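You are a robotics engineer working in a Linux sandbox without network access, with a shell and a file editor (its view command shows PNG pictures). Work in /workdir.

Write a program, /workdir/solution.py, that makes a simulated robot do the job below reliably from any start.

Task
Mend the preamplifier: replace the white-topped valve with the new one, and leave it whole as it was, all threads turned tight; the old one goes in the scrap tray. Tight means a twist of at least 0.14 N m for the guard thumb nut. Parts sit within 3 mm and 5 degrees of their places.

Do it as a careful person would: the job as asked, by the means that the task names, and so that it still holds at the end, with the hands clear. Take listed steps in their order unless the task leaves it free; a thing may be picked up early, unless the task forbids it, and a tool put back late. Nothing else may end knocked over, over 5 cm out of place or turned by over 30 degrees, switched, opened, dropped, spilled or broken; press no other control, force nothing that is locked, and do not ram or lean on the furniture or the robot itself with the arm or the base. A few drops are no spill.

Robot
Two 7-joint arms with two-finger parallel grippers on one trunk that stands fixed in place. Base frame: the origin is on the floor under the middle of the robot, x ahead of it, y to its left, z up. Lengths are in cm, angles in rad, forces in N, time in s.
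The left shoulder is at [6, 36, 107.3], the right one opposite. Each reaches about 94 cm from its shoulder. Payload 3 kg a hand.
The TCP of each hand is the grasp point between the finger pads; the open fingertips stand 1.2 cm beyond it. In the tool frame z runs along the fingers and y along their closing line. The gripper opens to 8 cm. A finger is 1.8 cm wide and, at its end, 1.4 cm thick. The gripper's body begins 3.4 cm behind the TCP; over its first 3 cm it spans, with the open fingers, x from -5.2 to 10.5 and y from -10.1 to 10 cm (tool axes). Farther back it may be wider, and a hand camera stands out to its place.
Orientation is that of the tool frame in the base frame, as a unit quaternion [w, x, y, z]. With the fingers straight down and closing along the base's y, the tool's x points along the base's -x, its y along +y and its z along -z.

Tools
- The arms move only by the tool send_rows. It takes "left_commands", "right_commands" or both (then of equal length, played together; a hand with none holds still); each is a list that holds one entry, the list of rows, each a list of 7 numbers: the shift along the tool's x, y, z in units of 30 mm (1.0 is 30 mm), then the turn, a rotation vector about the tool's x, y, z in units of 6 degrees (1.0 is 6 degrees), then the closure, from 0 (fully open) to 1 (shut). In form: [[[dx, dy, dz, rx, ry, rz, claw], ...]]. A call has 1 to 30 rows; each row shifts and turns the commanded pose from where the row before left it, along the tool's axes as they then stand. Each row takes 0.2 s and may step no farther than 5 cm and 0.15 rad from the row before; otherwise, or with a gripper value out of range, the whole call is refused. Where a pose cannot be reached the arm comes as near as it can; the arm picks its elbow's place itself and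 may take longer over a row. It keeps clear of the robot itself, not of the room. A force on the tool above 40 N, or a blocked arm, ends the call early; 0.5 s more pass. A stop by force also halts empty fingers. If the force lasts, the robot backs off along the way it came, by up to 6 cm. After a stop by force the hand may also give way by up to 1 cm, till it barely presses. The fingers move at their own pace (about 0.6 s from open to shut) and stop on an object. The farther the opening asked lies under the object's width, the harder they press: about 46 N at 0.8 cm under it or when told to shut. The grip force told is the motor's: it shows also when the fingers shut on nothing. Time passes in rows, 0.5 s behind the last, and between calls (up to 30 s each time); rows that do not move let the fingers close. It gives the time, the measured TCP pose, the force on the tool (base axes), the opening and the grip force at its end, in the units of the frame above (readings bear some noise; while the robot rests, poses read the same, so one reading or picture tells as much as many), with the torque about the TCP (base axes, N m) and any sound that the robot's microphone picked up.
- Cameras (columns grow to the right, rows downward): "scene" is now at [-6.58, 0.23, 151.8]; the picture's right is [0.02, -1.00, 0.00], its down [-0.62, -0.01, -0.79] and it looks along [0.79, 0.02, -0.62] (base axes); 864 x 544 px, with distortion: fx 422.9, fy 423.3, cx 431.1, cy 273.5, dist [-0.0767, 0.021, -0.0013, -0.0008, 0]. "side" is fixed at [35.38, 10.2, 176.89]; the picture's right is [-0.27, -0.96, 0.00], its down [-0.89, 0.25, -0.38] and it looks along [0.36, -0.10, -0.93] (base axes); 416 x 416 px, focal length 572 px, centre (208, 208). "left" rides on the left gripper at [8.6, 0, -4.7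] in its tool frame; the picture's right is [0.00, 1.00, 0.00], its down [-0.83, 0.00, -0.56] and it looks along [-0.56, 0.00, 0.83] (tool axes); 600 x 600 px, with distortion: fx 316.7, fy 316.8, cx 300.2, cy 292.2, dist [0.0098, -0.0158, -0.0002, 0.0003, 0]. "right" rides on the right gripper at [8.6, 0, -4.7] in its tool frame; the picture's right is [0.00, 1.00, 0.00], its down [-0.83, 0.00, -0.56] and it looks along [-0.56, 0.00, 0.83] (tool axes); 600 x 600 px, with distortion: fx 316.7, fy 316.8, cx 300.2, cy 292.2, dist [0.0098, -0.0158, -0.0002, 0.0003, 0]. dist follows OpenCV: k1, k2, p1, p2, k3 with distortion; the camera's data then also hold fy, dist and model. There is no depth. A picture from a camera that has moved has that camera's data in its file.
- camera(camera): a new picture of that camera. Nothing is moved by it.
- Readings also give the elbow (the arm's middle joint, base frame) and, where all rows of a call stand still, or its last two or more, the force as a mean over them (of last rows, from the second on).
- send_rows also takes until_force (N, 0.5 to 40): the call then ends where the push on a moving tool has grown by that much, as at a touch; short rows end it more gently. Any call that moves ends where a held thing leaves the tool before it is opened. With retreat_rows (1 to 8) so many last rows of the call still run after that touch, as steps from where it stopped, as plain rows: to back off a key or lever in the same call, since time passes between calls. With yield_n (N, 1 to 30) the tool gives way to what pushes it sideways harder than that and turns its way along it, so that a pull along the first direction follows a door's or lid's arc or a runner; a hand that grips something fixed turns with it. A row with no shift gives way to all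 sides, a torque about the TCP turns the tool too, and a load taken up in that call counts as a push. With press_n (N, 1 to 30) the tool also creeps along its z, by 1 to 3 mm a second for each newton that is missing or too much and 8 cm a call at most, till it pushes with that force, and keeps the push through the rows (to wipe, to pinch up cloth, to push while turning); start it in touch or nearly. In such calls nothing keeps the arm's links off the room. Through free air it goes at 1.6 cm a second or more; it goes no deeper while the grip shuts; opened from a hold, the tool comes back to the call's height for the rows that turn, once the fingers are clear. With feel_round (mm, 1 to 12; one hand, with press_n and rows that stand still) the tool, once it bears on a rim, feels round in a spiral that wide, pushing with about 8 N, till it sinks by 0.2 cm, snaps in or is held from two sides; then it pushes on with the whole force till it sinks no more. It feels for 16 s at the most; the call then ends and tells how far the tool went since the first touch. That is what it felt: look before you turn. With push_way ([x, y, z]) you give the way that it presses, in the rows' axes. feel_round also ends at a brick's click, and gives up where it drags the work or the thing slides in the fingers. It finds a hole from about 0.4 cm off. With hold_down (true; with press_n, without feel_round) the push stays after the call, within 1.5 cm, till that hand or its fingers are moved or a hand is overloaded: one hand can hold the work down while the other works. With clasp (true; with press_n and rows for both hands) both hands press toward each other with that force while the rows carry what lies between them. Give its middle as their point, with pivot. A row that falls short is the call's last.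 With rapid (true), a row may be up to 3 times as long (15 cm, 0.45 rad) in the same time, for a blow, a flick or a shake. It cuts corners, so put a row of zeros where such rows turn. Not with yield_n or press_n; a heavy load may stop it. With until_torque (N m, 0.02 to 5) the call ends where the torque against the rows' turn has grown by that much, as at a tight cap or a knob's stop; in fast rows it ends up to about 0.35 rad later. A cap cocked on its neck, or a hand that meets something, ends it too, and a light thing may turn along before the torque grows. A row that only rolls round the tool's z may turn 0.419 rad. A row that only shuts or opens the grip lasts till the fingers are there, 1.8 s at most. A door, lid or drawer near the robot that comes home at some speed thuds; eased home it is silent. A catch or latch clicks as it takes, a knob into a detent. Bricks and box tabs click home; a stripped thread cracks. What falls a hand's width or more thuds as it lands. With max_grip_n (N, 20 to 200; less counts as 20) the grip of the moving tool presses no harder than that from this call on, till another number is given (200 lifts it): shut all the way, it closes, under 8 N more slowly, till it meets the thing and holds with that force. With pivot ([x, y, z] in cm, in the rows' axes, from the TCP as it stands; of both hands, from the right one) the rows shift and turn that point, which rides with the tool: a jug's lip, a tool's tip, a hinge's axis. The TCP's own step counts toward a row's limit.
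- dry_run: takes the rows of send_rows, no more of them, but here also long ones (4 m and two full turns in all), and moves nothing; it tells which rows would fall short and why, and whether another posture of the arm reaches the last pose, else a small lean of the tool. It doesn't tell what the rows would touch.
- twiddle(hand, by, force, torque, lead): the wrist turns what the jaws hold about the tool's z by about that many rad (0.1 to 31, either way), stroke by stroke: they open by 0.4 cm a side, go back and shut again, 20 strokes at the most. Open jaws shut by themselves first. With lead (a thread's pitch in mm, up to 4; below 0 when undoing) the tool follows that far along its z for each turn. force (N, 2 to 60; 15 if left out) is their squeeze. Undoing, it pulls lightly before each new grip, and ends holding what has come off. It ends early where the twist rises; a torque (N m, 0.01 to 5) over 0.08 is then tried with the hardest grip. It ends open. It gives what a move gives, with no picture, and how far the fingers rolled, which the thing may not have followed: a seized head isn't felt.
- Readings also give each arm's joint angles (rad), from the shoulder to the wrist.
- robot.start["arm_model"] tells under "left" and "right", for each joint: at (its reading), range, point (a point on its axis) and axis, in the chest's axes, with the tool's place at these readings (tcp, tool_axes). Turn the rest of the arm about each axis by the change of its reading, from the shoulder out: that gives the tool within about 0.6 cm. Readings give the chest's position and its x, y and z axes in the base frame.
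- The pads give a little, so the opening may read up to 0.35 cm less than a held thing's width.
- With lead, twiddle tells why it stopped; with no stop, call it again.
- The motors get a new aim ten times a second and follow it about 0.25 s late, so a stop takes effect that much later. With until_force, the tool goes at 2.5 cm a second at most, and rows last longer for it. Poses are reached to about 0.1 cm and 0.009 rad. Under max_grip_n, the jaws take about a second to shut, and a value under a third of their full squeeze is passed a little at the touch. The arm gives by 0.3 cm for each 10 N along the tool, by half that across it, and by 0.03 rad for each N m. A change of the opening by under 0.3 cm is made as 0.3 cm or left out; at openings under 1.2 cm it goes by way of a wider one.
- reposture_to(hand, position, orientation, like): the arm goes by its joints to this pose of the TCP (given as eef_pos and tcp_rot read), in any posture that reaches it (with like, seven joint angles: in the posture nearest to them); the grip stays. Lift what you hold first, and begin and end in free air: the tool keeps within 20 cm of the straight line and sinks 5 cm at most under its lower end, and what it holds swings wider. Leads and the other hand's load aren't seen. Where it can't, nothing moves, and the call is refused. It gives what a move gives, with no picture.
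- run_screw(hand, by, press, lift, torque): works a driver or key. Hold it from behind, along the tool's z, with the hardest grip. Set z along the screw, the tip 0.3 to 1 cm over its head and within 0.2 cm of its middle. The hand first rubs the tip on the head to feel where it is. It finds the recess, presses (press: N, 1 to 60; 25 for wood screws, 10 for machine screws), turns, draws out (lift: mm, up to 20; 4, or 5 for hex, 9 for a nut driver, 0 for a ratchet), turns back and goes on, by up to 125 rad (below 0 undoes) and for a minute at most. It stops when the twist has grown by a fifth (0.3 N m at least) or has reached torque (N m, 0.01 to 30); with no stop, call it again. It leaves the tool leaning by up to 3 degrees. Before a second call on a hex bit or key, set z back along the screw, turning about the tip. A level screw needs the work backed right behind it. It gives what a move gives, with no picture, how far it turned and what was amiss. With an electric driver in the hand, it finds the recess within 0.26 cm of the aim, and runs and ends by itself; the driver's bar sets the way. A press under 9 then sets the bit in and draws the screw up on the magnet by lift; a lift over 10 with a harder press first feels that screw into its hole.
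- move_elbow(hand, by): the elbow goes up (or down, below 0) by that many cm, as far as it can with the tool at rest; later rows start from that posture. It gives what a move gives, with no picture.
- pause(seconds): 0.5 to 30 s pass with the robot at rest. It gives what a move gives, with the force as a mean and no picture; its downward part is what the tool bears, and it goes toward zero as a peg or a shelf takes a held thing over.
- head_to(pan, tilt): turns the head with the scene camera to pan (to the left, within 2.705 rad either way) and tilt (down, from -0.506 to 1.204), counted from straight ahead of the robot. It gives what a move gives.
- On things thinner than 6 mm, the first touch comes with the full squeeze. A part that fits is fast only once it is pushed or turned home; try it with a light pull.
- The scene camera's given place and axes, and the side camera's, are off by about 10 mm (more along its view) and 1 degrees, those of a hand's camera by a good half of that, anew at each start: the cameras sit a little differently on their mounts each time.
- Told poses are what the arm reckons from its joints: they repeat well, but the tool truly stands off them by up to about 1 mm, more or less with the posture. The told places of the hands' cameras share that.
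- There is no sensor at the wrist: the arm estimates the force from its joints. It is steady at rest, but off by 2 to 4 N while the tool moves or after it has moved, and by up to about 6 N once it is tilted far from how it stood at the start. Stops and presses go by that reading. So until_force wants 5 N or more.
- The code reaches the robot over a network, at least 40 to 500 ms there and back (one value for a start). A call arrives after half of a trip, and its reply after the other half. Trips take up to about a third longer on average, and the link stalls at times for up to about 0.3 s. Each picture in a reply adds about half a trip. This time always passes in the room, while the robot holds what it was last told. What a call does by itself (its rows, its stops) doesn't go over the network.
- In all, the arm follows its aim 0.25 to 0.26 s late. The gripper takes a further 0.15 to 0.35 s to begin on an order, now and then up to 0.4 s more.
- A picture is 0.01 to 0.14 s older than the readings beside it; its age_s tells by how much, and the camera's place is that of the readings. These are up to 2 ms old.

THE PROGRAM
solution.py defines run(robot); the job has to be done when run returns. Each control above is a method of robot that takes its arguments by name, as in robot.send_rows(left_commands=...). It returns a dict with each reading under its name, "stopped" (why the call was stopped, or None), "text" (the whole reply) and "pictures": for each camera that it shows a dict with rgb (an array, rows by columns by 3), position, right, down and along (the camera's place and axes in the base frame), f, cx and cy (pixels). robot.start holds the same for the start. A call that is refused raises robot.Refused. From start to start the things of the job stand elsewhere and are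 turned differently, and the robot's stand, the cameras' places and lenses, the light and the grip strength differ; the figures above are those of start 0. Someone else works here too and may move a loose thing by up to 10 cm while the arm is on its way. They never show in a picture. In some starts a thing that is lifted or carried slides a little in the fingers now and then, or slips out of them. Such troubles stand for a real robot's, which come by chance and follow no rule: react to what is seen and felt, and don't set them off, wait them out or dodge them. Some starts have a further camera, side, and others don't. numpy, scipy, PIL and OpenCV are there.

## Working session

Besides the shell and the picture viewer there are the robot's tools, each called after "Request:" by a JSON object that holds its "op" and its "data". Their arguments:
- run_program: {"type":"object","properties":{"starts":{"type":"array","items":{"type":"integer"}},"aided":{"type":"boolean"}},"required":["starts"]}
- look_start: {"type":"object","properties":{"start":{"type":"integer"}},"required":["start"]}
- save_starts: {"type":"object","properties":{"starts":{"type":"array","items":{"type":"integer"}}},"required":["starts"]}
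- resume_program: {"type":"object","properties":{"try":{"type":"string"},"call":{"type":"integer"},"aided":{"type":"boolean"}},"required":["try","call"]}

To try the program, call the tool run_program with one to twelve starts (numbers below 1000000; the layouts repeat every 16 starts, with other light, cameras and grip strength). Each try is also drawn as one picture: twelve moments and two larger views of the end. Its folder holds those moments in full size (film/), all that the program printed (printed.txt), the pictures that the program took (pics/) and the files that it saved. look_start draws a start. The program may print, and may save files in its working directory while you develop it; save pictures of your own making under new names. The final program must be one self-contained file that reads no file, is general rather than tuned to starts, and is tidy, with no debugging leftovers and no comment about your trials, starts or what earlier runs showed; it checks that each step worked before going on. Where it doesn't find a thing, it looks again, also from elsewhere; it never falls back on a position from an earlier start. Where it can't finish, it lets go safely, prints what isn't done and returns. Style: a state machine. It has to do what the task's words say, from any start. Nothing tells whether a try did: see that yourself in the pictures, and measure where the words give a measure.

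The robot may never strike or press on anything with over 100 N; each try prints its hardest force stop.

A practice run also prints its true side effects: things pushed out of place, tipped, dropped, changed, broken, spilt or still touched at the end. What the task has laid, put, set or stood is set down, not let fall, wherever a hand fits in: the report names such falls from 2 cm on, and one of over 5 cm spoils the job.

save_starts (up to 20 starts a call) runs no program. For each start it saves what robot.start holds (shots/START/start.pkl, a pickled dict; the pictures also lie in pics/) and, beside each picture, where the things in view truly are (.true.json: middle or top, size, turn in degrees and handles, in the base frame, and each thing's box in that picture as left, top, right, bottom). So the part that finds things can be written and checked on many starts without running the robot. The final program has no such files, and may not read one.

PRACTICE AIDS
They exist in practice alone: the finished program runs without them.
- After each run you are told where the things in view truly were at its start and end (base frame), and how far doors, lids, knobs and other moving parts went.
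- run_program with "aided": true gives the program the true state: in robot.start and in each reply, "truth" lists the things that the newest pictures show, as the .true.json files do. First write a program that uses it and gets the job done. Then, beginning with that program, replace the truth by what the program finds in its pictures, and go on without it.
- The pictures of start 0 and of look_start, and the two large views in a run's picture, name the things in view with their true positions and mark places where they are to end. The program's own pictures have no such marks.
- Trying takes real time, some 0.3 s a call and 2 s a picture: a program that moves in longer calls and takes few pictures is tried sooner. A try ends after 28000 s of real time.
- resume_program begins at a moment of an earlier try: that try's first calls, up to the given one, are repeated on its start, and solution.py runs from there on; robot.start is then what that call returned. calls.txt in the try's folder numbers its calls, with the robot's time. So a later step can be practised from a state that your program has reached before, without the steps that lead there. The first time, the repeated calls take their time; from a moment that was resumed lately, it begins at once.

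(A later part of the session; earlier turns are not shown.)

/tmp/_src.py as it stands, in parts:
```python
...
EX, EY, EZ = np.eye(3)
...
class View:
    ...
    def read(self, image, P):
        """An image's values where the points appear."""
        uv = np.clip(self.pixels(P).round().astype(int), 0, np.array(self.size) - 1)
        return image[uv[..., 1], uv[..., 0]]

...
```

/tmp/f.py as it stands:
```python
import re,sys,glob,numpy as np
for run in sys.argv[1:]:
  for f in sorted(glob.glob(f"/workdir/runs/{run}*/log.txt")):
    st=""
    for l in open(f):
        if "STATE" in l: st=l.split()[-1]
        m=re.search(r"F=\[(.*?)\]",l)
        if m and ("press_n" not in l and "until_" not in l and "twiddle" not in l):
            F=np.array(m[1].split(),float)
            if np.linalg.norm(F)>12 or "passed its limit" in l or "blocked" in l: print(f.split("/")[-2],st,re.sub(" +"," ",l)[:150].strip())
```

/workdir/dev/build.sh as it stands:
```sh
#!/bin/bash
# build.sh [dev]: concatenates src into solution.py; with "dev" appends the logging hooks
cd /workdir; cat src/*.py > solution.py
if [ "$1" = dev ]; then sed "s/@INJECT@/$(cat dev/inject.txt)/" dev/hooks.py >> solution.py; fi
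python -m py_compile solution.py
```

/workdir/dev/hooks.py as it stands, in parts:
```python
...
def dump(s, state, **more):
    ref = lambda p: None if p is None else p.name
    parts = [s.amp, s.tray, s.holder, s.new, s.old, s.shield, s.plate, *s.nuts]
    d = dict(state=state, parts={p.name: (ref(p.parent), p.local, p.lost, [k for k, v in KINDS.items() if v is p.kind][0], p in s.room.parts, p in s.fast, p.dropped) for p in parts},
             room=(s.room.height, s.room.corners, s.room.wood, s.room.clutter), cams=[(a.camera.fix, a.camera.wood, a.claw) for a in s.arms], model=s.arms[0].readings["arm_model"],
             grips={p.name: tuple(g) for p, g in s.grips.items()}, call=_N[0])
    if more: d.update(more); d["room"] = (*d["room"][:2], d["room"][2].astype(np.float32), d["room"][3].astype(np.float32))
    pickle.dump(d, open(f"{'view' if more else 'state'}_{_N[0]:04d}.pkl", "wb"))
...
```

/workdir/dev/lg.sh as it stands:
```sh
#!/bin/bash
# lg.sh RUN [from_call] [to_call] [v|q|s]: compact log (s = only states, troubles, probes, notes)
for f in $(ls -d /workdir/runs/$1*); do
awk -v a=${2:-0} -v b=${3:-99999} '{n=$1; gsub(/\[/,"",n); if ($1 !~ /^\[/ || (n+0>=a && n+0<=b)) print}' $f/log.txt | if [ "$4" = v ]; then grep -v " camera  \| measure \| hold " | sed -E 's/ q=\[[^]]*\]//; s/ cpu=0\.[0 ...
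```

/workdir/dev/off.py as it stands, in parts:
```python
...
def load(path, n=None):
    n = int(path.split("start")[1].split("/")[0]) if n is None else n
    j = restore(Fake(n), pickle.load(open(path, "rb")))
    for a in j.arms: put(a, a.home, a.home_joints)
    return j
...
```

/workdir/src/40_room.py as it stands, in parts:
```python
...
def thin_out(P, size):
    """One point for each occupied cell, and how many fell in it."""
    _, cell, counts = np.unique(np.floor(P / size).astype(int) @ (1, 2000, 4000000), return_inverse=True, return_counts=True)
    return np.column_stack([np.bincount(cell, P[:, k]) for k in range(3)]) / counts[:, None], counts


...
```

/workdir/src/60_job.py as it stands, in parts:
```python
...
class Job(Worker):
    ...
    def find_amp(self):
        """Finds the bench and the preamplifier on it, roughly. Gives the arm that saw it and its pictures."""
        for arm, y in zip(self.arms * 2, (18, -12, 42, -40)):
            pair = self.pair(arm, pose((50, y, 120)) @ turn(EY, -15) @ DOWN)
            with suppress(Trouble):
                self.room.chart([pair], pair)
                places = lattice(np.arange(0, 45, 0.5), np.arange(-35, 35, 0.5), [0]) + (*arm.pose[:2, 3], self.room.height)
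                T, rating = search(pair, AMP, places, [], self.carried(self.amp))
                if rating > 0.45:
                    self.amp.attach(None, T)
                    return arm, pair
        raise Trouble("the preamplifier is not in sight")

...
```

```bash
cd /workdir; sed -i 's/if rating > 0.45:/if rating > 0.4:/' src/60_job.py; cp -r dev/st /tmp/st_old; cat > /tmp/t.py <<'E'
exec(open("/workdir/dev/off.py").read())
for n in range(16):
    d=pickle.load(open(f"/workdir/dev/st/{n}.pkl","rb")); h,c,w,P=d["room"]
    tall = thin_out(P[P[:, 2] > h + 12], 2.0)[0]
    d["room"]=(h,c,w,np.vstack([P, *(tall + more * EZ for more in (3, 6, 9))])); print(len(P),len(d["room"][3]),end="; ")
    pickle.dump(d,open(f"/workdir/dev/st/{n}.pkl","wb"))
E
export OMP_NUM_THREADS=1; python /tmp/t.py; (H=1 python dev/plan.py "range(0,8)" > /tmp/p0.txt &  H=1 python dev/plan.py "range(8,16)" > /tmp/p1.txt; wait); cat /tmp/p0.txt /tmp/p1.txt | cut -c1-330
```

```text
7049 10730; 6686 10064; 7174 10585; 6601 9886; 9121 14263; 6665 10241; 6371 9488; 7871 12266; 5959 8923; 6863 10511; 6288 9303; 6355 9859; 7638 11871; 6693 10248; 5824 8455; 7582 11602;     lnew:41/7/9/i6 llef:17/13/19/i6 rrig:16/10/19/i8 lgua:19/12/19/i7 lshi:20/15/23/i6 lold:31/14/17/i4 rold:16/8/10/i9 lnew:35/11/13/i3 lshi:18/19/24/i6 lgua:19/14/19/i8 rrig:17/12/19/i8 llef:12/15/19/i7
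0 cpu 23 t 327 Vh[-4,6,-1] l:new l:left@[-2,23] r:right@[0,-37] l:guard@[0,31] l:shield@[-2,39] r:old elb repost l:new l:shield Vp[-5,0,0] l:guard repost 
    lnew:26/7/9/i10 llef:14/11/19/i8 lrig:11/12/19/i6 lgua:25/19/26/i6 lshi:18/17/24/i9 lold:19/13/20/i4 rold:13/7/8/i8 lnew:24/12/15/i8 lshi:18/18/23/i8 lgua:26/20/27/i6 lrig:12/14/19/i8 llef:15/12/19/i8
1 cpu 21 t 300 Vh[-5,9,0] l:new l:left@[0,27] l:right@[-2,-19] l:guard@[-2,41] l:shield@[4,-15] repost r:old elb l:new l:shield Vp[-5,0,0] l:guard 
    lnew:9/5/6/i9 lnew:28/7/9/i7 llef:38/15/19/i6 rrig:18/11/19/i8 lgua:21/15/19/i4 lshi:18/17/24/i8 lold:33/11/15/i1 rold:12/7/8/i8 lnew:14/14/19/i4 lshi:19/18/23/i8 lgua:24/17/20/i4 rrig:18/12/19/i8 llef:17/11/19/i7
2 cpu 34 t 356 l:new@[1,28] Vh[0,9,0] l:new l:left@[-2,34] r:right@[6,-42] l:guard@[0,44] l:shield@[0,28] r:old elb l:new l:shield Vp[-5,0,0] l:guard repost 
    lnew:26/6/8/i10 llef:15/12/19/i6 lrig:17/13/19/i6 lgua:25/13/19/i8 lshi:13/17/24/i6 lold:29/14/20/i3 rold:16/8/13/i11 lnew:12/14/18/i8 lshi:14/18/25/i8 lgua:26/15/19/i8 lrig:19/14/19/i8 llef:12/13/19/i8
3 cpu 22 t 307 Vh[0,0,3] l:new l:left@[-2,21] l:right@[-2,27] l:guard@[0,35] l:shield@[-2,-15] repost r:old elb repost l:new l:shield Vp[-5,0,0] l:guard 
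    lnew:25/6/9/i10 llef:17/13/19/i6 rrig:15/11/19/i8 lgua:18/15/20/i8 lshi:19/18/27/i9 lold:27/14/15/i3 rold:14/7/10/i9 lnew:19/14/19/i4 lshi:19/19/23/i8 lgua:21/13/19/i5 rrig:15/12/19/i8 llef:13/14/19/i8
4 cpu 24 t 320 elb Vh[-4,6,0] l:new l:left@[-2,22] r:right@[0,-36] l:guard@[0,30] l:shield@[4,22] r:old elb l:new l:shield Vp[-5,0,0] l:guard repost 
    lnew:40/5/7/i5 lnew:25/7/9/i9 llef:13/11/19/i8 lrig:12/12/19/i6 lgua:27/12/19/i5 lshi:11/17/24/i10 lold:37/10/19/i5 rold:15/7/8/i8 lnew:27/12/15/i4 lshi:15/15/21/i8 lgua:26/13/19/i5 rrig:12/14/19/i8 llef:13/14/19/i8
5 cpu 24 t 334 l:new@[1,24] elb Vh[-6,3,-1] l:new l:left@[0,28] l:right@[-2,-16] l:guard@[0,44] l:shield@[6,22] repost r:old repost l:new l:shield Vp[-5,0,0] l:guard 
    rnew:22/14/19/i8 rnew:21/6/8/i5 lnew:26/17/22/i5 llef:11/12/19/i7 lrig:12/13/19/i7 lgua:20/14/19/i6 lshi:14/17/24/i4 lold:22/15/19/i4 rold:16/8/10/i11 lnew:24/13/20/i3 lshi:12/20/24/i8 lgua:19/16/19/i5 rrig:14/13/19/i8 llef:14/13/19/i8
6 cpu 28 t 337 r:new@[2,-21] elb repost l:new l:left@[-2,27] l:right@[-2,-21] l:guard@[0,35] l:shield@[-2,-15] r:old elb l:new l:shield Vp[-5,0,0] l:guard 
    lnew:29/14/22/i6 llef:11/12/19/i8 lrig:13/12/19/i6 lgua:24/14/19/i8 lshi:18/14/20/i10 lold:18/11/16/i4 rold:12/7/9/i7 lnew:26/11/15/i7 lshi:19/17/21/i8 lgua:20/15/19/i7 rrig:12/14/19/i8 llef:11/15/19/i8
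7 cpu 28 t 306 Vh[-5,7,0] l:new l:left@[0,23] l:right@[-2,-19] l:guard@[2,31] l:shield@[4,-15] repost r:old elb l:new l:shield Vp[-5,0,0] l:guard 
    lnew:50/5/7/i5 lnew:25/7/9/i10 llef:13/11/19/i8 lrig:10/12/19/i6 lgua:24/12/19/i8 lshi:13/17/25/i5 lold:21/12/16/i3 rold:12/7/9/i10 lnew:13/14/18/i4 lshi:14/18/23/i8 lgua:23/13/19/i8 lrig:10/15/19/i7 llef:11/14/19/i8
8 cpu 22 t 318 l:new@[1,24] Vh[-6,3,-1] l:new l:left@[0,28] l:right@[-2,-18] l:guard@[0,36] l:shield@[-2,22] repost r:old elb repost nogaze130 l:new l:shield Vp[-5,0,0] l:guard 
    lnew:8/5/6/i8 lnew:55/9/12/i8 llef:17/12/19/i7 rrig:17/11/19/i8 lgua:22/14/19/i8 lshi:17/17/24/i10 lold:34/15/17/i3 rold:14/7/8/i7 lnew:21/13/16/i4 lshi:20/16/21/i8 lgua:23/12/19/i6 rrig:16/11/19/i8 llef:13/14/19/i8
9 cpu 29 t 345 l:new@[0,24] l:new repost l:left@[0,26] r:right@[8,-38] l:guard@[0,34] l:shield@[6,22] r:old elb elb l:new l:shield Vp[-5,0,0] l:guard repost 
    lnew:44/6/8/i5 lnew:52/9/11/i4 llef:13/13/19/i8 lrig:29/14/19/i6 lgua:24/14/19/i8 lshi:19/17/23/i6 lold:20/14/16/i4 rold:14/7/9/i10 lnew:21/13/19/i4 lshi:20/17/24/i7 lgua:18/15/19/i8 rrig:11/15/19/i8 llef:13/13/19/i8
10 cpu 30 t 345 l:new@[0,25] elb Vh[-5,8,-1] l:new l:left@[0,25] l:right@[-2,-17] l:guard@[0,33] l:shield@[-2,43] r:old elb repost l:new l:shield Vp[-5,0,0] l:guard 
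    lnew:7/5/6/i6 lnew:26/7/8/i9 llef:11/12/19/i6 lrig:13/12/19/i6 lgua:22/14/19/i8 lshi:11/16/21/i6 lold:14/15/17/i4 rold:14/8/11/i10 lnew:15/13/15/i3 lshi:13/18/23/i3 lgua:22/12/19/i8 lrig:12/15/19/i7 llef:12/13/19/i8
11 cpu 44 t 308 l:new@[1,25] l:new WRIGGLE l:left@[-2,23] l:right@[-2,-21] l:guard@[2,31] l:shield@[-2,-15] repost r:old elb l:new l:shield Vp[-5,0,0] l:guard 
      1x Trying to undo the thumb nuts: the left arm has no free way
    lnew:25/6/9/i8 llef:12/13/19/i6 lrig:24/15/19/i7 lgua:29/12/19/i3 lshi:21/16/23/i6 lold:18/13/18/i4 rold:13/7/8/i6 lnew:12/13/16/i3 lshi:20/19/23/i7 lgua:21/16/19/i3 lrig:19/15/19/i7 llef:11/15/19/i7
12 cpu 22 t 305 l:new l:left@[-2,24] l:right@[-2,30] l:guard@[0,48] l:shield@[-2,38] repost r:old elb elb l:new l:shield Vp[-5,0,0] l:guard 
    lnew:55/9/11/i4 llef:14/12/19/i5 lrig:16/13/19/i7 lgua:24/14/19/i8 lshi:11/15/20/i2 lold:18/14/17/i3 rold:16/8/11/i10 lnew:34/10/18/i4 lshi:11/19/22/i3 lgua:22/13/19/i7 lrig:11/14/19/i8 llef:12/15/19/i7
13 cpu 24 t 303 Vh[-7,7,-1] l:new l:left@[-2,28] l:right@[-2,-20] l:guard@[0,36] l:shield@[-2,-14] r:old elb nogaze130 l:new l:shield Vp[-5,0,0] l:guard 
    lnew:27/6/9/i6 llef:14/10/19/i8 lrig:19/11/19/i6 lgua:24/16/19/i5 lshi:15/18/24/i6 lold:18/15/16/i4 rold:16/7/10/i8 lnew:27/12/14/i4 lshi:18/17/21/i8 lgua:24/17/21/i5 lrig:20/13/19/i7 llef:14/12/19/i8
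14 cpu 19 t 300 elb Vh[-3,7,0] l:new l:left@[0,29] l:right@[-2,35] l:guard@[0,43] l:shield@[-2,23] r:old repost l:new l:shield Vp[-5,0,0] l:guard 
    lnew:10/6/7/i9 lnew:21/7/8/i8 llef:41/14/19/i8 rrig:16/10/19/i8 lgua:19/14/19/i7 lshi:26/17/23/i5 lold:18/12/14/i3 rold:12/7/8/i8 lnew:33/10/13/i3 lshi:24/17/24/i6 lgua:22/12/19/i7 rrig:15/12/19/i8 llef:14/13/19/i8
15 cpu 27 t 354 l:new@[0,30] Vh[-4,9,0] l:new l:left@[0,28] elb r:right@[6,-36] l:guard@[0,36] l:shield@[-2,46] repost r:old elb l:new l:shield Vp[-5,0,0] l:guard elb 
```

```bash
cd /workdir; dev/build.sh dev; grep -n "_INJ =" solution.py | cut -c1-60
```

```text
2398:_INJ = {}; _done = set(); _follow = Arm.follow; _state 
```

Request:
{"op": "run_program", "data": {"starts": [100,101,102,103,104,105,106,107,108,109,110,111]}}

```text
start 100: the program ran to its end; ended at 1206 s after 291 calls; force stops 0; side effects: none; picture: runs/041_start100/film.png
truly, at the start (base frame, cm): guard plate middle [76.1, 5.0, 93.9], turned -90.0 degrees; valve middle [78.5, 25.6, 81.5], turned -97.0 degrees; valve shield middle [76.1, 5.0, 88.8], turned -90.0 degrees; guard thumb nut middle [76.1, 10.6, 95.1], turned -90.0 degrees; guard thumb nut middle [76.1, -0.6, 95.1], turned -90.0 degrees; white-topped valve middle [76.1, 5.0, 88.7], turned -90.0 degrees; scrap tray top [78.3, -14.8, 80.4], turned -58.0 degrees; valve holder middle [78.2, 18.3, 81.0], turned -82.0 degrees
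truly, at the end (base frame, cm): guard plate middle [76.0, 4.9, 93.9], turned -90.0 degrees; valve middle [76.0, 5.0, 88.7], turned -91.0 degrees; valve shield middle [76.0, 5.0, 88.8], turned -91.0 degrees; guard thumb nut middle [75.9, 10.6, 95.1], turned 120.0 degrees; guard thumb nut middle [76.0, -0.6, 95.1], turned 137.0 degrees; white-topped valve middle [78.1, -14.4, 81.9], turned -145.0 degrees; scrap tray top [78.3, -14.8, 80.4], turned -58.0 degrees
truly, parts that move: top sideboard drawer slides from 0 (shut) to 308 (open) mm: 0 at the start, 0 to 0 on the way, 0 at the end; left sideboard door turns from 0 (shut) to 108 (open) degrees: 0 at the start, 0 to 0 on the way, 0 at the end
The preamplifier is mended.

start 101: the program ran to its end; ended at 1258 s after 323 calls; force stops 0; side effects: none; picture: runs/041_start101/film.png
truly, at the start (base frame, cm): guard plate middle [71.1, 10.0, 93.9], turned -90.0 degrees; valve middle [71.8, 34.0, 81.5], turned 119.0 degrees; valve shield middle [71.1, 10.0, 88.8], turned -90.0 degrees; guard thumb nut middle [71.1, 15.6, 95.1], turned -90.0 degrees; guard thumb nut middle [71.1, 4.4, 95.1], turned -90.0 degrees; white-topped valve middle [71.1, 10.0, 88.7], turned -90.0 degrees; scrap tray top [71.9, -22.6, 80.4], turned -113.0 degrees; valve holder middle [72.1, 23.8, 81.0], turned -92.0 degrees; valve preamplifier middle [72.3, 10.0, 87.7], turned -90.0 degrees; scrap tray middle [71.9, -22.6, 81.2], turned -113.0 degrees; fern middle [88.0, 48.0, 91.9], turned -90.0 degrees
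truly, at the end (base frame, cm): guard plate middle [71.0, 10.0, 93.9], turned -89.0 degrees; valve middle [71.0, 10.0, 88.7], turned -90.0 degrees; valve shield middle [71.0, 10.0, 88.8], turned -93.0 degrees; guard thumb nut middle [70.9, 15.6, 95.1], turned -100.0 degrees; guard thumb nut middle [71.0, 4.4, 95.1], turned -164.0 degrees; white-topped valve middle [72.2, -21.8, 81.9], turned 157.0 degrees; scrap tray top [71.9, -22.6, 80.4], turned -113.0 degrees
truly, parts that move: top sideboard drawer slides from 0 (shut) to 308 (open) mm: 0 at the start, 0 to 0 on the way, 0 at the end; left sideboard door turns from 0 (shut) to 108 (open) degrees: 0 at the start, 0 to 0 on the way, 0 at the end
The preamplifier is mended.

start 102: the program ran to its end; ended at 577 s after 264 calls; force stops 0; side effects: none; picture: runs/041_start102/film.png
truly, at the start (base frame, cm): guard plate middle [71.1, 10.0, 93.9], turned -90.0 degrees; valve middle [71.9, 20.4, 81.5], turned 56.0 degrees; valve shield middle [71.1, 10.0, 88.8], turned -90.0 degrees; guard thumb nut middle [71.1, 15.6, 95.1], turned -90.0 degrees; guard thumb nut middle [71.1, 4.4, 95.1], turned -90.0 degrees; white-topped valve middle [71.1, 10.0, 88.7], turned -90.0 degrees; scrap tray top [83.6, -18.6, 80.4], turned -100.0 degrees; pencil middle [92.3, -18.4, 88.9], turned -29.0 degrees; valve holder middle [73.1, 26.3, 81.0], turned -122.0 degrees; pen middle [92.6, -21.5, 87.5], turned 29.0 degrees; scrap tray middle [83.6, -18.6, 81.2], turned -100.0 degrees
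truly, at the end (base frame, cm): guard plate middle [71.1, 10.0, 93.9], turned -90.0 degrees; valve middle [74.4, 20.9, 81.5], turned 78.0 degrees; valve shield middle [71.1, 10.0, 88.8], turned -90.0 degrees; guard thumb nut middle [71.1, 15.6, 95.1], turned -90.0 degrees; guard thumb nut middle [71.1, 4.4, 95.1], turned -90.0 degrees; white-topped valve middle [71.1, 10.0, 88.7], turned -90.0 degrees; scrap tray top [83.6, -18.6, 80.4], turned -100.0 degrees
truly, parts that move: top sideboard drawer slides from 0 (shut) to 308 (open) mm: 0 at the start, 0 to 0 on the way, 0 at the end; left sideboard door turns from 0 (shut) to 108 (open) degrees: 0 at the start, 0 to 0 on the way, 0 at the end
Trying to stand the new valve in the holder: the new valve had to be drawn out
Trying to stand the new valve in the holder: the new valve had to be drawn out
Trying to stand the new valve in the holder: the new valve had to be drawn out
Trying to stand the new valve in the holder: the new valve had to be drawn out
Trying to stand the new valve in the holder: the new valve had to be drawn out
Trying to stand the new valve in the holder: the new valve had to be drawn out
Trying to stand the new valve in the holder: the new valve had to be drawn out
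Trying to stand the new valve in the holder: the new valve had to be drawn out
Trying to stand the new valve in the holder: the new valve had to be drawn out
Trying to stand the new valve in the holder: the new valve had to be drawn out
Trying to stand the new valve in the holder: the new valve had to be drawn out
Trying to stand the new valve in the holder: the new valve can't be reached
Trying to stand the new valve in the holder: the new valve can't be reached
Trying to stand the new valve in the holder: the new valve can't be reached
Trying to stand the new valve in the holder: the new valve can't be reached
Not done: stand the new valve in the holder; undo the thumb nuts; take off the guard plate; take off the shield; put the old valve in the scrap tray; fit the new valve; put the shield back; put the guard plate back; tighten the thumb nuts; check the work

start 103: the program ran to its end; ended at 1236 s after 275 calls; force stops 0; side effects: none; picture: runs/041_start103/film.png
truly, at the start (base frame, cm): guard plate middle [66.1, 10.0, 93.9], turned -90.0 degrees; valve middle [65.5, -6.8, 81.5], turned -91.0 degrees; valve shield middle [66.1, 10.0, 88.8], turned -90.0 degrees; guard thumb nut middle [66.1, 15.6, 95.1], turned -90.0 degrees; guard thumb nut middle [66.1, 4.4, 95.1], turned -90.0 degrees; white-topped valve middle [66.1, 10.0, 88.7], turned -90.0 degrees; scrap tray top [74.4, -22.3, 80.4], turned -106.0 degrees; valve holder middle [63.6, 23.4, 81.0], turned -77.0 degrees; valve preamplifier middle [67.3, 10.0, 87.7], turned -90.0 degrees; pencil middle [87.3, -18.4, 88.9], turned -29.0 degrees; preamplifier leaflet middle [85.7, 7.8, 93.3], turned -88.0 degrees; scrap tray middle [74.4, -22.3, 81.2], turned -106.0 degrees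; fern middle [83.0, 48.0, 91.9], turned -90.0 degrees
truly, at the end (base frame, cm): guard plate middle [66.1, 10.0, 93.9], turned -90.0 degrees; valve middle [66.0, 10.0, 88.7], turned -89.0 degrees; valve shield middle [66.0, 10.0, 88.8], turned -88.0 degrees; guard thumb nut middle [66.0, 15.6, 95.1], turned -101.0 degrees; guard thumb nut middle [66.1, 4.4, 95.1], turned 93.0 degrees; white-topped valve middle [74.1, -23.0, 81.9], turned 148.0 degrees; scrap tray top [74.4, -22.3, 80.4], turned -106.0 degrees; valve holder middle [63.6, 23.4, 81.0], turned -77.0 degrees
truly, parts that move: top sideboard drawer slides from 0 (shut) to 308 (open) mm: 0 at the start, 0 to 0 on the way, 0 at the end; left sideboard door turns from 0 (shut) to 108 (open) degrees: 0 at the start, 0 to 0 on the way, 0 at the end
The preamplifier is mended.

start 104: the program ran to its end; ended at 1082 s after 291 calls; force stops 0; side effects: amp nut1 on the floor; picture: runs/041_start104/film.png
truly, at the start (base frame, cm): guard plate middle [76.1, 15.0, 93.9], turned -90.0 degrees; valve middle [77.5, 40.3, 81.5], turned 158.0 degrees; valve shield middle [76.1, 15.0, 88.8], turned -90.0 degrees; guard thumb nut middle [76.1, 20.6, 95.1], turned -90.0 degrees; guard thumb nut middle [76.1, 9.4, 95.1], turned -90.0 degrees; white-topped valve middle [76.1, 15.0, 88.7], turned -90.0 degrees; scrap tray top [78.3, -19.1, 80.4], turned -95.0 degrees
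truly, at the end (base frame, cm): guard plate middle [76.1, 15.0, 93.9], turned -90.0 degrees; valve middle [79.1, 29.4, 84.7], turned 123.0 degrees; valve shield middle [76.1, 15.0, 88.8], turned -90.0 degrees; guard thumb nut middle [74.4, 38.2, 80.7], turned 147.0 degrees; guard thumb nut middle [5.5, 61.6, 1.0], turned 123.0 degrees; white-topped valve middle [76.1, 15.0, 88.7], turned -90.0 degrees; scrap tray top [78.3, -19.1, 80.4], turned -95.0 degrees
truly, parts that move: top sideboard drawer slides from 0 (shut) to 308 (open) mm: 0 at the start, 0 to 0 on the way, 0 at the end; left sideboard door turns from 0 (shut) to 108 (open) degrees: 0 at the start, 0 to 0 on the way, 0 at the end
Trying to undo the thumb nuts: the left arm was stopped: stopped in row 7 (left hand): the held thing left the tool; the commanded pose is now the measured one
Trying to undo the thumb nuts: not to be found: the right nut
Trying to undo the thumb nuts: not to be found: the right nut
Trying to undo the thumb nuts: not to be found: the right nut
Trying to undo the thumb nuts: not to be found: the right nut
Trying to undo the thumb nuts: not to be found: the right nut
Trying to undo the thumb nuts: not to be found: the right nut
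Trying to undo the thumb nuts: not to be found: the right nut
Trying to undo the thumb nuts: not to be found: the right nut
Trying to undo the thumb nuts: not to be found: the right nut
Trying to undo the thumb nuts: not to be found: the right nut
Trying to undo the thumb nuts: not to be found: the right nut
Trying to undo the thumb nuts: not to be found: the right nut
Trying to undo the thumb nuts: not to be found: the right nut
Trying to undo the thumb nuts: not to be found: the right nut
Not done: undo the thumb nuts; take off the guard plate; take off the shield; put the old valve in the scrap tray; fit the new valve; put the shield back; put the guard plate back; tighten the thumb nuts; check the work

start 105: the program ran to its end; ended at 1277 s after 308 calls; force stops 0; side effects: none; picture: runs/041_start105/film.png
truly, at the start (base frame, cm): guard plate middle [71.1, 0.0, 93.9], turned -90.0 degrees; valve middle [72.3, 26.4, 81.5], turned 35.0 degrees; valve shield middle [71.1, 0.0, 88.8], turned -90.0 degrees; guard thumb nut middle [71.1, 5.6, 95.1], turned -90.0 degrees; guard thumb nut middle [71.1, -5.6, 95.1], turned -90.0 degrees; white-topped valve middle [71.1, 0.0, 88.7], turned -90.0 degrees; scrap tray top [72.6, -24.3, 80.4], turned -127.0 degrees; scrap tray middle [72.6, -24.3, 81.2], turned -127.0 degrees
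truly, at the end (base frame, cm): guard plate middle [70.9, 0.0, 93.9], turned -90.0 degrees; valve middle [70.9, 0.0, 88.7], turned -89.0 degrees; valve shield middle [70.9, 0.0, 88.8], turned -91.0 degrees; guard thumb nut middle [70.9, 5.6, 95.1], turned 118.0 degrees; guard thumb nut middle [70.8, -5.6, 95.1], turned 164.0 degrees; white-topped valve middle [71.7, -24.2, 81.9], turned 143.0 degrees; scrap tray top [72.6, -24.3, 80.4], turned -127.0 degrees
truly, parts that move: top sideboard drawer slides from 0 (shut) to 308 (open) mm: 0 at the start, 0 to 0 on the way, 0 at the end; left sideboard door turns from 0 (shut) to 108 (open) degrees: 0 at the start, 0 to 0 on the way, 0 at the end
The preamplifier is mended.

start 106: the program ran to its end; ended at 1308 s after 317 calls; force stops 0; side effects: none; picture: runs/041_start106/film.png
truly, at the start (base frame, cm): guard plate middle [71.1, 10.0, 93.9], turned -90.0 degrees; valve middle [67.6, 26.2, 81.5], turned -55.0 degrees; valve shield middle [71.1, 10.0, 88.8], turned -90.0 degrees; guard thumb nut middle [71.1, 15.6, 95.1], turned -90.0 degrees; guard thumb nut middle [71.1, 4.4, 95.1], turned -90.0 degrees; white-topped valve middle [71.1, 10.0, 88.7], turned -90.0 degrees; scrap tray top [79.2, -18.2, 80.4], turned -88.0 degrees; valve holder middle [72.7, 25.1, 81.0], turned -57.0 degrees; fern middle [88.0, 48.0, 91.9], turned -90.0 degrees; scrap tray middle [79.2, -18.2, 81.2], turned -88.0 degrees
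truly, at the end (base frame, cm): guard plate middle [71.0, 10.1, 93.9], turned -91.0 degrees; valve middle [71.0, 10.0, 88.7], turned -88.0 degrees; valve shield middle [71.0, 10.0, 88.8], turned -92.0 degrees; guard thumb nut middle [71.0, 15.6, 95.1], turned 150.0 degrees; guard thumb nut middle [70.9, 4.4, 95.1], turned -102.0 degrees; white-topped valve middle [79.1, -19.5, 81.9], turned 170.0 degrees; scrap tray top [79.2, -18.2, 80.4], turned -88.0 degrees
truly, parts that move: top sideboard drawer slides from 0 (shut) to 308 (open) mm: 0 at the start, 0 to 0 on the way, 0 at the end; left sideboard door turns from 0 (shut) to 108 (open) degrees: 0 at the start, 0 to 0 on the way, 0 at the end
Trying to fit the new valve: not where it was: the holder
The preamplifier is mended.

start 107: the program ran to its end; ended at 1304 s after 314 calls; force stops 1, the hardest at 40 N; side effects: none; picture: runs/041_start107/film.png
truly, at the start (base frame, cm): guard plate middle [61.1, 15.0, 93.9], turned -90.0 degrees; valve middle [57.0, 34.7, 81.5], turned -49.0 degrees; valve shield middle [61.1, 15.0, 88.8], turned -90.0 degrees; guard thumb nut middle [61.1, 20.6, 95.1], turned -90.0 degrees; guard thumb nut middle [61.1, 9.4, 95.1], turned -90.0 degrees; white-topped valve middle [61.1, 15.0, 88.7], turned -90.0 degrees; scrap tray top [64.0, -20.1, 80.4], turned -67.0 degrees; pencil middle [82.3, -13.4, 88.9], turned -29.0 degrees; pen middle [82.6, -16.5, 87.5], turned 29.0 degrees; scrap tray middle [64.0, -20.1, 81.2], turned -67.0 degrees; marker pen middle [85.3, -13.3, 87.1], turned 17.0 degrees; pen middle [84.9, -17.8, 87.5], turned 91.0 degrees; pencil middle [87.8, -16.6, 88.9], turned 150.0 degrees; pen middle [87.5, -13.6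, 87.5], turned -152.0 degrees; valve preamplifier middle [62.3, 15.0, 87.7], turned -90.0 degrees; preamplifier leaflet middle [80.2, 15.2, 93.3], turned -91.0 degrees
truly, at the end (base frame, cm): guard plate middle [60.9, 15.1, 93.9], turned -90.0 degrees; valve middle [60.9, 15.0, 88.7], turned -89.0 degrees; valve shield middle [60.9, 15.0, 88.8], turned -90.0 degrees; guard thumb nut middle [60.9, 20.6, 95.1], turned 14.0 degrees; guard thumb nut middle [61.0, 9.4, 95.1], turned 92.0 degrees; white-topped valve middle [63.9, -19.7, 81.9], turned -154.0 degrees; scrap tray top [64.0, -20.1, 80.4], turned -67.0 degrees; valve holder middle [65.8, 31.7, 81.0], turned -103.0 degrees; valve preamplifier middle [62.1, 15.0, 87.7], turned -90.0 degrees; scrap tray middle [64.0, -20.1, 81.2], turned -67.0 degrees
truly, parts that move: top sideboard drawer slides from 0 (shut) to 308 (open) mm: 0 at the start, 0 to 0 on the way, 0 at the end; left sideboard door turns from 0 (shut) to 108 (open) degrees: 0 at the start, 0 to 0 on the way, 0 at the end
The preamplifier is mended.

start 108: the program ran to its end; ended at 1202 s after 284 calls; force stops 0; side effects: none; picture: runs/041_start108/film.png
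truly, at the start (base frame, cm): guard plate middle [76.1, 10.0, 93.9], turned -90.0 degrees; valve middle [74.8, 32.5, 81.5], turned -104.0 degrees; valve shield middle [76.1, 10.0, 88.8], turned -90.0 degrees; guard thumb nut middle [76.1, 15.6, 95.1], turned -90.0 degrees; guard thumb nut middle [76.1, 4.4, 95.1], turned -90.0 degrees; white-topped valve middle [76.1, 10.0, 88.7], turned -90.0 degrees; scrap tray top [75.9, -13.8, 80.4], turned -89.0 degrees; valve holder middle [77.4, 23.7, 81.0], turned -104.0 degrees; scrap tray middle [75.9, -13.8, 81.2], turned -89.0 degrees
truly, at the end (base frame, cm): guard plate middle [75.9, 9.9, 93.9], turned -89.0 degrees; valve middle [76.0, 10.0, 88.7], turned -88.0 degrees; valve shield middle [76.0, 10.0, 88.8], turned -89.0 degrees; guard thumb nut middle [75.9, 15.6, 95.1], turned 104.0 degrees; guard thumb nut middle [76.0, 4.4, 95.1], turned 37.0 degrees; white-topped valve middle [75.6, -13.4, 81.9], turned -179.0 degrees; scrap tray top [75.9, -13.8, 80.4], turned -89.0 degrees
truly, parts that move: top sideboard drawer slides from 0 (shut) to 308 (open) mm: 0 at the start, 0 to 0 on the way, 0 at the end; left sideboard door turns from 0 (shut) to 108 (open) degrees: 0 at the start, 0 to 0 on the way, 0 at the end
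The preamplifier is mended.

start 109: the program ran to its end; ended at 1239 s after 294 calls; force stops 0; side effects: none; picture: runs/041_start109/film.png
truly, at the start (base frame, cm): guard plate middle [71.1, 15.0, 93.9], turned -90.0 degrees; valve middle [69.2, 39.5, 81.5], turned 82.0 degrees; valve shield middle [71.1, 15.0, 88.8], turned -90.0 degrees; guard thumb nut middle [71.1, 20.6, 95.1], turned -90.0 degrees; guard thumb nut middle [71.1, 9.4, 95.1], turned -90.0 degrees; white-topped valve middle [71.1, 15.0, 88.7], turned -90.0 degrees; scrap tray top [73.6, -19.8, 80.4], turned -57.0 degrees; scrap tray middle [73.6, -19.8, 81.2], turned -57.0 degrees
truly, at the end (base frame, cm): guard plate middle [71.0, 15.0, 93.9], turned -89.0 degrees; valve middle [71.0, 15.0, 88.7], turned -88.0 degrees; valve shield middle [71.0, 15.0, 88.8], turned -87.0 degrees; guard thumb nut middle [70.9, 20.6, 95.1], turned 105.0 degrees; guard thumb nut middle [71.0, 9.4, 95.1], turned -103.0 degrees; white-topped valve middle [73.5, -19.5, 81.9], turned 29.0 degrees; scrap tray top [73.6, -19.8, 80.4], turned -57.0 degrees
truly, parts that move: top sideboard drawer slides from 0 (shut) to 308 (open) mm: 0 at the start, 0 to 0 on the way, 0 at the end; left sideboard door turns from 0 (shut) to 108 (open) degrees: 0 at the start, 0 to 0 on the way, 0 at the end
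Trying to fit the new valve: the right arm was stopped: its elbow has no room
The preamplifier is mended.

start 110: the program ran to its end; ended at 1058 s after 278 calls; force stops 0; side effects: amp guard on the floor; picture: runs/041_start110/film.png
truly, at the start (base frame, cm): guard plate middle [71.1, 5.0, 93.9], turned -90.0 degrees; valve middle [66.9, 29.1, 81.5], turned -103.0 degrees; valve shield middle [71.1, 5.0, 88.8], turned -90.0 degrees; guard thumb nut middle [71.1, 10.6, 95.1], turned -90.0 degrees; guard thumb nut middle [71.1, -0.6, 95.1], turned -90.0 degrees; white-topped valve middle [71.1, 5.0, 88.7], turned -90.0 degrees; scrap tray top [70.6, -17.0, 80.4], turned -94.0 degrees; valve holder middle [71.5, 19.1, 81.0], turned -114.0 degrees; scrap tray middle [70.6, -17.0, 81.2], turned -94.0 degrees; pencil middle [92.3, -23.4, 88.9], turned -29.0 degrees
truly, at the end (base frame, cm): guard plate middle [47.4, 20.2, 0.5], turned 154.0 degrees; valve middle [71.6, 19.2, 84.7], turned 113.0 degrees; valve shield middle [71.0, 5.0, 88.8], turned -90.0 degrees; guard thumb nut middle [69.3, 32.0, 80.7], turned 148.0 degrees; guard thumb nut middle [69.4, 38.1, 80.7], turned 82.0 degrees; white-topped valve middle [71.0, 5.0, 88.7], turned -90.0 degrees; scrap tray top [70.6, -17.0, 80.4], turned -94.0 degrees
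truly, parts that move: top sideboard drawer slides from 0 (shut) to 308 (open) mm: 0 at the start, 0 to 0 on the way, 0 at the end; left sideboard door turns from 0 (shut) to 108 (open) degrees: 0 at the start, 0 to 0 on the way, 0 at the end
Trying to take off the guard plate: the left arm was stopped: stopped in row 8 (left hand): the held thing left the tool; the commanded pose is now the measured one
Trying to take off the guard plate: not to be found: the guard plate
Trying to take off the guard plate: not to be found: the guard plate
Trying to take off the guard plate: not to be found: the guard plate
Trying to take off the guard plate: not to be found: the guard plate
Trying to take off the guard plate: not to be found: the guard plate
Trying to take off the guard plate: not to be found: the guard plate
Trying to take off the guard plate: not to be found: the guard plate
Trying to take off the guard plate: not to be found: the guard plate
Trying to take off the guard plate: not to be found: the guard plate
Trying to take off the guard plate: not to be found: the guard plate
Trying to take off the guard plate: not to be found: the guard plate
Trying to take off the guard plate: not to be found: the guard plate
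Trying to take off the guard plate: not to be found: the guard plate
Trying to take off the guard plate: not to be found: the guard plate
Not done: take off the guard plate; take off the shield; put the old valve in the scrap tray; fit the new valve; put the shield back; put the guard plate back; tighten the thumb nuts; check the work

start 111: the program ran to its end; ended at 1243 s after 301 calls; force stops 0; side effects: none; picture: runs/041_start111/film.png
truly, at the start (base frame, cm): guard plate middle [76.1, 5.0, 93.9], turned -90.0 degrees; valve middle [83.9, 19.6, 81.5], turned -57.0 degrees; valve shield middle [76.1, 5.0, 88.8], turned -90.0 degrees; guard thumb nut middle [76.1, 10.6, 95.1], turned -90.0 degrees; guard thumb nut middle [76.1, -0.6, 95.1], turned -90.0 degrees; white-topped valve middle [76.1, 5.0, 88.7], turned -90.0 degrees; scrap tray top [75.3, -17.0, 80.4], turned -91.0 degrees; valve holder middle [76.0, 23.2, 81.0], turned -96.0 degrees
truly, at the end (base frame, cm): guard plate middle [75.8, 5.0, 93.9], turned -91.0 degrees; valve middle [75.9, 5.0, 88.7], turned -89.0 degrees; valve shield middle [75.9, 5.0, 88.8], turned -92.0 degrees; guard thumb nut middle [75.9, 10.6, 95.1], turned 96.0 degrees; guard thumb nut middle [75.8, -0.6, 95.1], turned 135.0 degrees; white-topped valve middle [75.3, -17.1, 81.9], turned -179.0 degrees; scrap tray top [75.3, -17.0, 80.4], turned -91.0 degrees
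truly, parts that move: top sideboard drawer slides from 0 (shut) to 308 (open) mm: 0 at the start, 0 to 0 on the way, 0 at the end; left sideboard door turns from 0 (shut) to 108 (open) degrees: 0 at the start, 0 to 0 on the way, 0 at the end
The preamplifier is mended.
```

```bash
cd /workdir; for r in 104 110; do n=$(grep "left the tool" runs/041_start$r/log.txt | head -1 | sed -E 's/^\[([0-9]+).*/\1/'); W=230 dev/lg.sh 041_start$r $((n-6)) $((n+2)) q | cut -c1-250 | sed -E 's/ q=\[[^]]*\]//; s/  +/ /g'; echo; done; python /tmp/f.py 041 | cut -c1-200;  W=200 dev/lg.sh 041_start102 30 90 s
```

```text
[96 390s] l camera p=[76.22 9.33 95.88] yaw=60.1 lean=0.3 F=[-0.4 -1.3 1.2] Mz=0.02 gap=3.84 cpu=0.0
[96 390s] measure right nut sup=0.91 d=[-0.02 -0.03 0. ] at [76.18 9.37 94.3 ] 0.18 
[97 450s] l twiddle {'by': -12.5, 'force': 20, 'torque': 0.5, 'lead': -0.8} p=[76.13 9.38 96.04] yaw=56.2 lean=0.3 F=[ 0. -0.1 1.3] Mz=0.00 gap=3.16 cpu=0.1 fingers rolled: -12
[98 511s] l twiddle {'by': -12.5, 'force': 20, 'torque': 0.5, 'lead': -0.8} p=[76.09 9.35 96.28] yaw=52.6 lean=0.8 F=[-1. 0.6 -1. ] Mz=-0.07 gap=3.16 cpu=0.0 fingers rolled: -1
[99 571s] l twiddle {'by': -12.5, 'force': 20, 'torque': 0.5, 'lead': -0.8} p=[76.09 9.37 96.45] yaw=49.2 lean=1.1 F=[-1. -0.8 -0.4] Mz=0.02 gap=3.16 cpu=0.0 fingers rolled: -12
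[100 589s] l twiddle {'by': -12.5, 'force': 20, 'torque': 0.5, 'lead': -0.8} p=[76.1 9.28 96.99] yaw=89.4 lean=1.0 F=[-1.3 1. -0.3] Mz=-0.06 gap=1.95 cpu=0.0 fingers rolled: -
[101 590s] l send_rows 1 p=[76.1 9.28 96.98] yaw=89.4 lean=1.0 F=[-1.2 0.9 -0.4] Mz=-0.05 gap=1.92 cpu=0.0
[102 592s] NOTE stopped in row 7: the held thing left the tool
[102 592s] l send_rows 10 p=[76.13 9.25 98.85] yaw=89.4 lean=1.1 F=[-0.8 -0.8 0.5] Mz=-0.07 gap=0.93 cpu=0.0 stopped in row 7: the held thing left the tool
[102 592s] TROUBLE UNDO_NUTS: the left arm was stopped: stopped in row 7 (left hand): the held thing left the tool; the commanded pose is now the measured one
[103 594s] NOTE heard: thud, thud
[103 594s] l send_rows 1 p=[76.12 9.26 98.83] yaw=89.4 lean=1.1 F=[-0.7 -0.6 0.4] Mz=-0.06 gap=3.91 cpu=0.0 heard: thud, thud
[104 595s] l send_rows 3 p=[76.12 9.24 99.99] yaw=89.4 lean=1.1 F=[-0.8 -0.3 -0.1] Mz=-0.01 gap=3.91 cpu=0.0

[100 567s] l send_rows 9 {'until_force': 6.0} p=[71.04 5.05 94.73] yaw=-89.8 lean=0.1 F=[ 2. -0.3 -1.4] Mz=0.14 gap=6.14 cpu=0.0
[101 567s] l camera p=[71.04 5.05 94.73] yaw=-89.8 lean=0.1 F=[ 2. -0.3 -1.4] Mz=0.14 gap=6.14 cpu=0.0
[101 567s] measure guard plate sup=0.77 d=[-0.02 0.02 -0. ] at [70.96 5.02 93.38] 0.19 
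[102 569s] l send_rows 1 p=[71.04 5.07 94.72] yaw=-89.8 lean=0.1 F=[ 2. -0.3 -1.4] Mz=-0.01 gap=4.32 cpu=0.1
[103 571s] l send_rows 10 p=[70.98 5.03 97.12] yaw=-89.8 lean=0.1 F=[ 1.3 1.3 -2.7] Mz=0.01 gap=4.32 cpu=0.0
[104 573s] l send_rows 3 p=[71.05 5.03 98.69] yaw=-89.8 lean=0.1 F=[ 0. 0.3 -3. ] Mz=0.06 gap=4.32 cpu=0.0
[105 573s] l camera p=[71.05 5.03 98.69] yaw=-89.8 lean=0.1 F=[ 0. 0.3 -3. ] Mz=0.06 gap=4.32 cpu=0.0
[105 573s] hold guard plate move=[0. 0. 0.] belief 
[106 577s] NOTE stopped in row 8: the held thing left the tool
[106 577s] l send_rows 24 p=[ 68.85 23.55 100.66] yaw=-69.3 lean=0.1 F=[ 0.9 0.4 -1.5] Mz=0.05 gap=0.0 cpu=1.9 stopped in row 8: the held thing left the tool
[106 577s] TROUBLE LIFT_PLATE: the left arm was stopped: stopped in row 8 (left hand): the held thing left the tool; the commanded pose is now the measured one
[107 578s] NOTE heard: thud, thud
[107 578s] l send_rows 1 p=[ 68.84 23.55 100.66] yaw=-69.3 lean=0.1 F=[ 1. 0. -1.7] Mz=-0.01 gap=3.89 cpu=0.0 heard: thud, thud
[108 581s] l send_rows 11 p=[65.71 23.48 93.16] yaw=0.1 lean=0.2 F=[ 0.8 0.8 -0.8] Mz=0.04 gap=3.89 cpu=0.1

[34 52s] calibrated n=7 amp [71.02 10.08 79.99] -0.06 fix [ 0.25 0.03 -1.22] [-0.61 -0.14 -0.4 ] 
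[34 52s] calibrated n=7 amp [71.02 10.08 79.97] -0.04 fix [ 0.24 0.01 -1.19] [-0.63 -0.12 -0.41] 
[34 52s] calibrated n=9 amp [71.04 10.02 79.97] 0.16 fix [-0.02 0.82 -1.05] [-0.14 -0.05 -0.09] 
[34 52s] seek scrap tray True TRAY [ 83.86 -18.54 79.97] 
[34 52s] seek holder True HOLDER [73.02 26.3 79.97] 
[34 52s] seek new valve True VALVE [67.92 21.64 81.69] 
[34 52s] STATE STAND_VALVE
[34 52s] DRAG new valve at [ 0.46 10.53 1.56]
[46 87s] TROUBLE STAND_VALVE: the new valve had to be drawn out
[51 94s] seek new valve True VALVE [68.46 22.03 81.69] 
[51 94s] STATE STAND_VALVE
[51 94s] DRAG new valve at [ 0.91 10.58 1.56]
[64 122s] TROUBLE STAND_VALVE: the new valve had to be drawn out
[69 129s] seek new valve True VALVE [68.25 21.36 81.69] 
[69 129s] STATE STAND_VALVE
[69 129s] DRAG new valve at [ 0.86 10.36 1.56]
[82 161s] TROUBLE STAND_VALVE: the new valve had to be drawn out
[90 178s] seek new valve True VALVE [68.58 21.44 81.69] 
[90 178s] STATE STAND_VALVE
[90 178s] DRAG new valve at [ 1.27 10.61 1.56]
```

```bash
cd /workdir; python -c "import mujoco" ; pip list 2>/dev/null | wc -l; for x in "030_start44 104" "030_start51 229" "031_start51 341" "038_start58 229" "038_start61 253" "038_start65 110" "039_start79 139" "040_start90 355" "040_start90 641" "028_start42 90" "028_start40 177"; do set -- $x; echo "== $x"; W=400 dev/lg.sh $1 $(($2-1)) $(($2+14)) q | grep "^\[$2 .*send_rows\|^\[$(($2-1)) .*send_rows\|look_below\|seek" | head -4 | sed -E 's/ q=\[[^]]*\]//; s/  +/ /g' | cut -c1-170; done
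```

```text
0
== 030_start44 104
[103 608s] l send_rows 1 p=[76.07 9.99 94.77] yaw=-90.0 lean=0.4 F=[ 2. 0.3 -0.1] Mz=-0.03 gap=4.32 cpu=0.1
[104 610s] l send_rows 10 p=[76.08 10.01 96.68] yaw=-90.0 lean=0.3 F=[ 0.7 -1.2 -1. ] Mz=0.00 gap=3.32 cpu=0.0 stopped in row 8: the held thing left the tool
[110 621s] look_below guard plate -> preamplifier [([76.0, 10.0, 93.9], -90.0, 0)]
== 030_start51 229
[228 876s] l send_rows 10 p=[74.52 -1.96 84. ] yaw=60.5 lean=0.1 F=[-1.2 -0.9 -0.7] Mz=0.00 gap=2.0 cpu=0.0
[229 877s] l send_rows 3 p=[74.58 -1.99 85.39] yaw=60.5 lean=0.1 F=[-0.6 -0.1 -0.7] Mz=0.03 gap=0.0 cpu=0.0 stopped in row 3: the held thing left the tool
[235 892s] look_below right nut -> None [([76.3, 36.1, 80.7], 167.0, 0), ([72.7, -1.7, 81.0], 55.0, 90)]
[235 892s] seek right nut False
== 031_start51 341
[341 1250s] l send_rows 16 p=[ 76.25 26.28 100.04] yaw=-134.7 lean=0.2 F=[-1.7 0.1 0. ] Mz=-0.02 gap=0.0 cpu=0.5 heard: thud stopped in row 10: the held thing left the to
[346 1259s] look_below left nut -> None [([76.5, 30.2, 80.7], -180.0, 0), ([76.0, 9.3, 95.1], -89.0, 0)]
[346 1259s] seek left nut True [76.6 30.2 79.93] ERR [ 0.1 0. -0.02] yaw 0.0/-180.0 tilt 0.0/0
[350 1268s] look_below left nut -> None [([76.5, 30.2, 80.7], -180.0, 0), ([76.0, 9.3, 95.1], -89.0, 0)]
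== 038_start58 229
[229 802s] l send_rows 18 p=[71.02 35.79 94.8 ] yaw=-20.6 lean=0.3 F=[-0.5 1.9 -1.7] Mz=0.09 gap=0.0 cpu=0.3 stopped in row 4: the held thing left the tool
[234 808s] look_below guard plate -> None [([70.0, 34.1, 81.8], -39.0, 11)]
[234 808s] seek guard plate False
[234 808s] seek guard plate False
== 038_start61 253
[253 857s] l send_rows 12 p=[ 67.45 5.4 100.35] yaw=47.5 lean=0.3 F=[-0.2 1.4 0. ] Mz=-0.06 gap=0.0 cpu=0.3 heard: thud stopped in row 6: the held thing left the tool
[258 864s] look_below right nut -> None [([69.3, 39.0, 80.7], 162.0, 0), ([66.2, 5.5, 81.0], -129.0, 90)]
[258 864s] seek right nut True LYING_NUT [66.71 5.07 80.94] ERR [-0.04 0.07 -0.06] yaw 137.8/-129.0 tilt 90.0/90
[262 872s] look_below right nut -> None [([69.3, 39.0, 80.7], 162.0, 0), ([66.2, 5.5, 81.0], -129.0, 90)]
== 038_start65 110
[109 584s] l send_rows 10 p=[66.16 20.06 97.1 ] yaw=-90.0 lean=0.4 F=[ 0.8 -0.1 -2.2] Mz=-0.19 gap=4.32 cpu=0.0
[110 585s] l send_rows 3 p=[66.13 20.1 98.8 ] yaw=-90.0 lean=0.5 F=[ 1. 1.8 -1.1] Mz=-0.11 gap=3.33 cpu=0.0 stopped in row 3: the held thing left the tool
[115 593s] look_below guard plate -> preamplifier [([66.0, 20.0, 93.9], -90.0, 0)]
== 039_start79 139
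[138 625s] l send_rows 1 p=[76.14 5. 94.84] yaw=-90.3 lean=0.2 F=[ 1.2 -0.7 1.6] Mz=0.13 gap=4.3 cpu=0.1
[139 627s] l send_rows 10 p=[76.12 5.05 97.27] yaw=-90.3 lean=0.2 F=[1.6 0. 0.3] Mz=-0.12 gap=3.33 cpu=0.0 stopped in row 10: the held thing left the tool
[145 637s] look_below guard plate -> preamplifier [([76.1, 5.0, 93.9], -90.0, 0)]
== 040_start90 355
[354 1052s] l send_rows 10 p=[71.22 51.79 84.18] yaw=-146.0 lean=48.7 F=[ 0.7 -0.4 1.5] Mz=-0.01 gap=2.7 cpu=0.0
[355 1053s] l send_rows 3 p=[71.19 51.81 85.75] yaw=-146.0 lean=48.7 F=[-0.3 0.7 0.9] Mz=-0.09 gap=0.0 cpu=0.0 stopped in row 3: the held thing left the tool
[360 1064s] look_below new valve -> None [([71.6, 52.4, 81.5], -23.0, 93)]
[360 1064s] seek new valve True VALVE [74.99 54.87 81.73] ERR [0.09 0.04 0.05] yaw 36.4/-23.0 tilt 92.4/93
== 040_start90 641
[640 1599s] r send_rows 1 p=[69.41 -4.95 81.61] yaw=59.6 lean=0.1 F=[0.7 0.1 0. ] Mz=0.03 gap=1.93 cpu=0.1
[641 1601s] r send_rows 10 p=[69.37 -4.92 83.47] yaw=59.6 lean=0.1 F=[-0.4 1.7 -1.4] Mz=-0.12 gap=0.0 cpu=0.0 stopped in row 7: the held thing left the tool
[653 1625s] look_below right nut -> None [([69.0, 33.5, 81.0], -178.0, 90), ([69.5, -5.1, 80.7], -48.0, 0)]
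[653 1625s] seek right nut True NUT [69.62 -5.17 80. ] ERR [ 0.12 -0.07 0.05] yaw 0.0/-48.0 tilt 0.0/0
== 028_start42 90
[89 180s] r send_rows 10 p=[ 47.94 -35.97 118.34] yaw=-0.1 lean=0.2 F=[-1.3 1.7 -0.8] Mz=-0.07 gap=8.0 cpu=6.5
[90 183s] l send_rows 13 p=[67.46 35.23 89.6 ] yaw=-1.4 lean=20.6 F=[-0.8 -0.4 1.6] Mz=-0.20 gap=0.0 cpu=0.1 stopped in row 11: the held thing left the tool
[95 189s] look_below new valve -> None [([74.8, 32.0, 81.5], 59.0, 93)]
[95 189s] seek new valve True [77.79 29.26 81.63] ERR [-0.08 -0.03 -0.04] yaw -41.5/59.0 tilt 92.4/93
== 028_start40 177
[176 718s] r send_rows 12 p=[ 47.96 -36.02 118.26] yaw=0.3 lean=0.7 F=[-1. 0.3 1.4] Mz=-0.09 gap=8.0 cpu=1.4
[177 720s] l send_rows 19 p=[ 62.86 16.41 114.83] yaw=25.2 lean=0.6 F=[1. 1. 0.9] Mz=0.15 gap=2.52 cpu=0.1 stopped in row 10: the held thing left the tool
[182 726s] look_below shield -> None [([41.1, 48.6, 2.0], -146.0, 90)]
[182 726s] seek shield False
```

```bash
cd /workdir; python -c "import mujoco; print(mujoco.__version__)" 2>&1 | tail -1
```

```text
3.10.0
```

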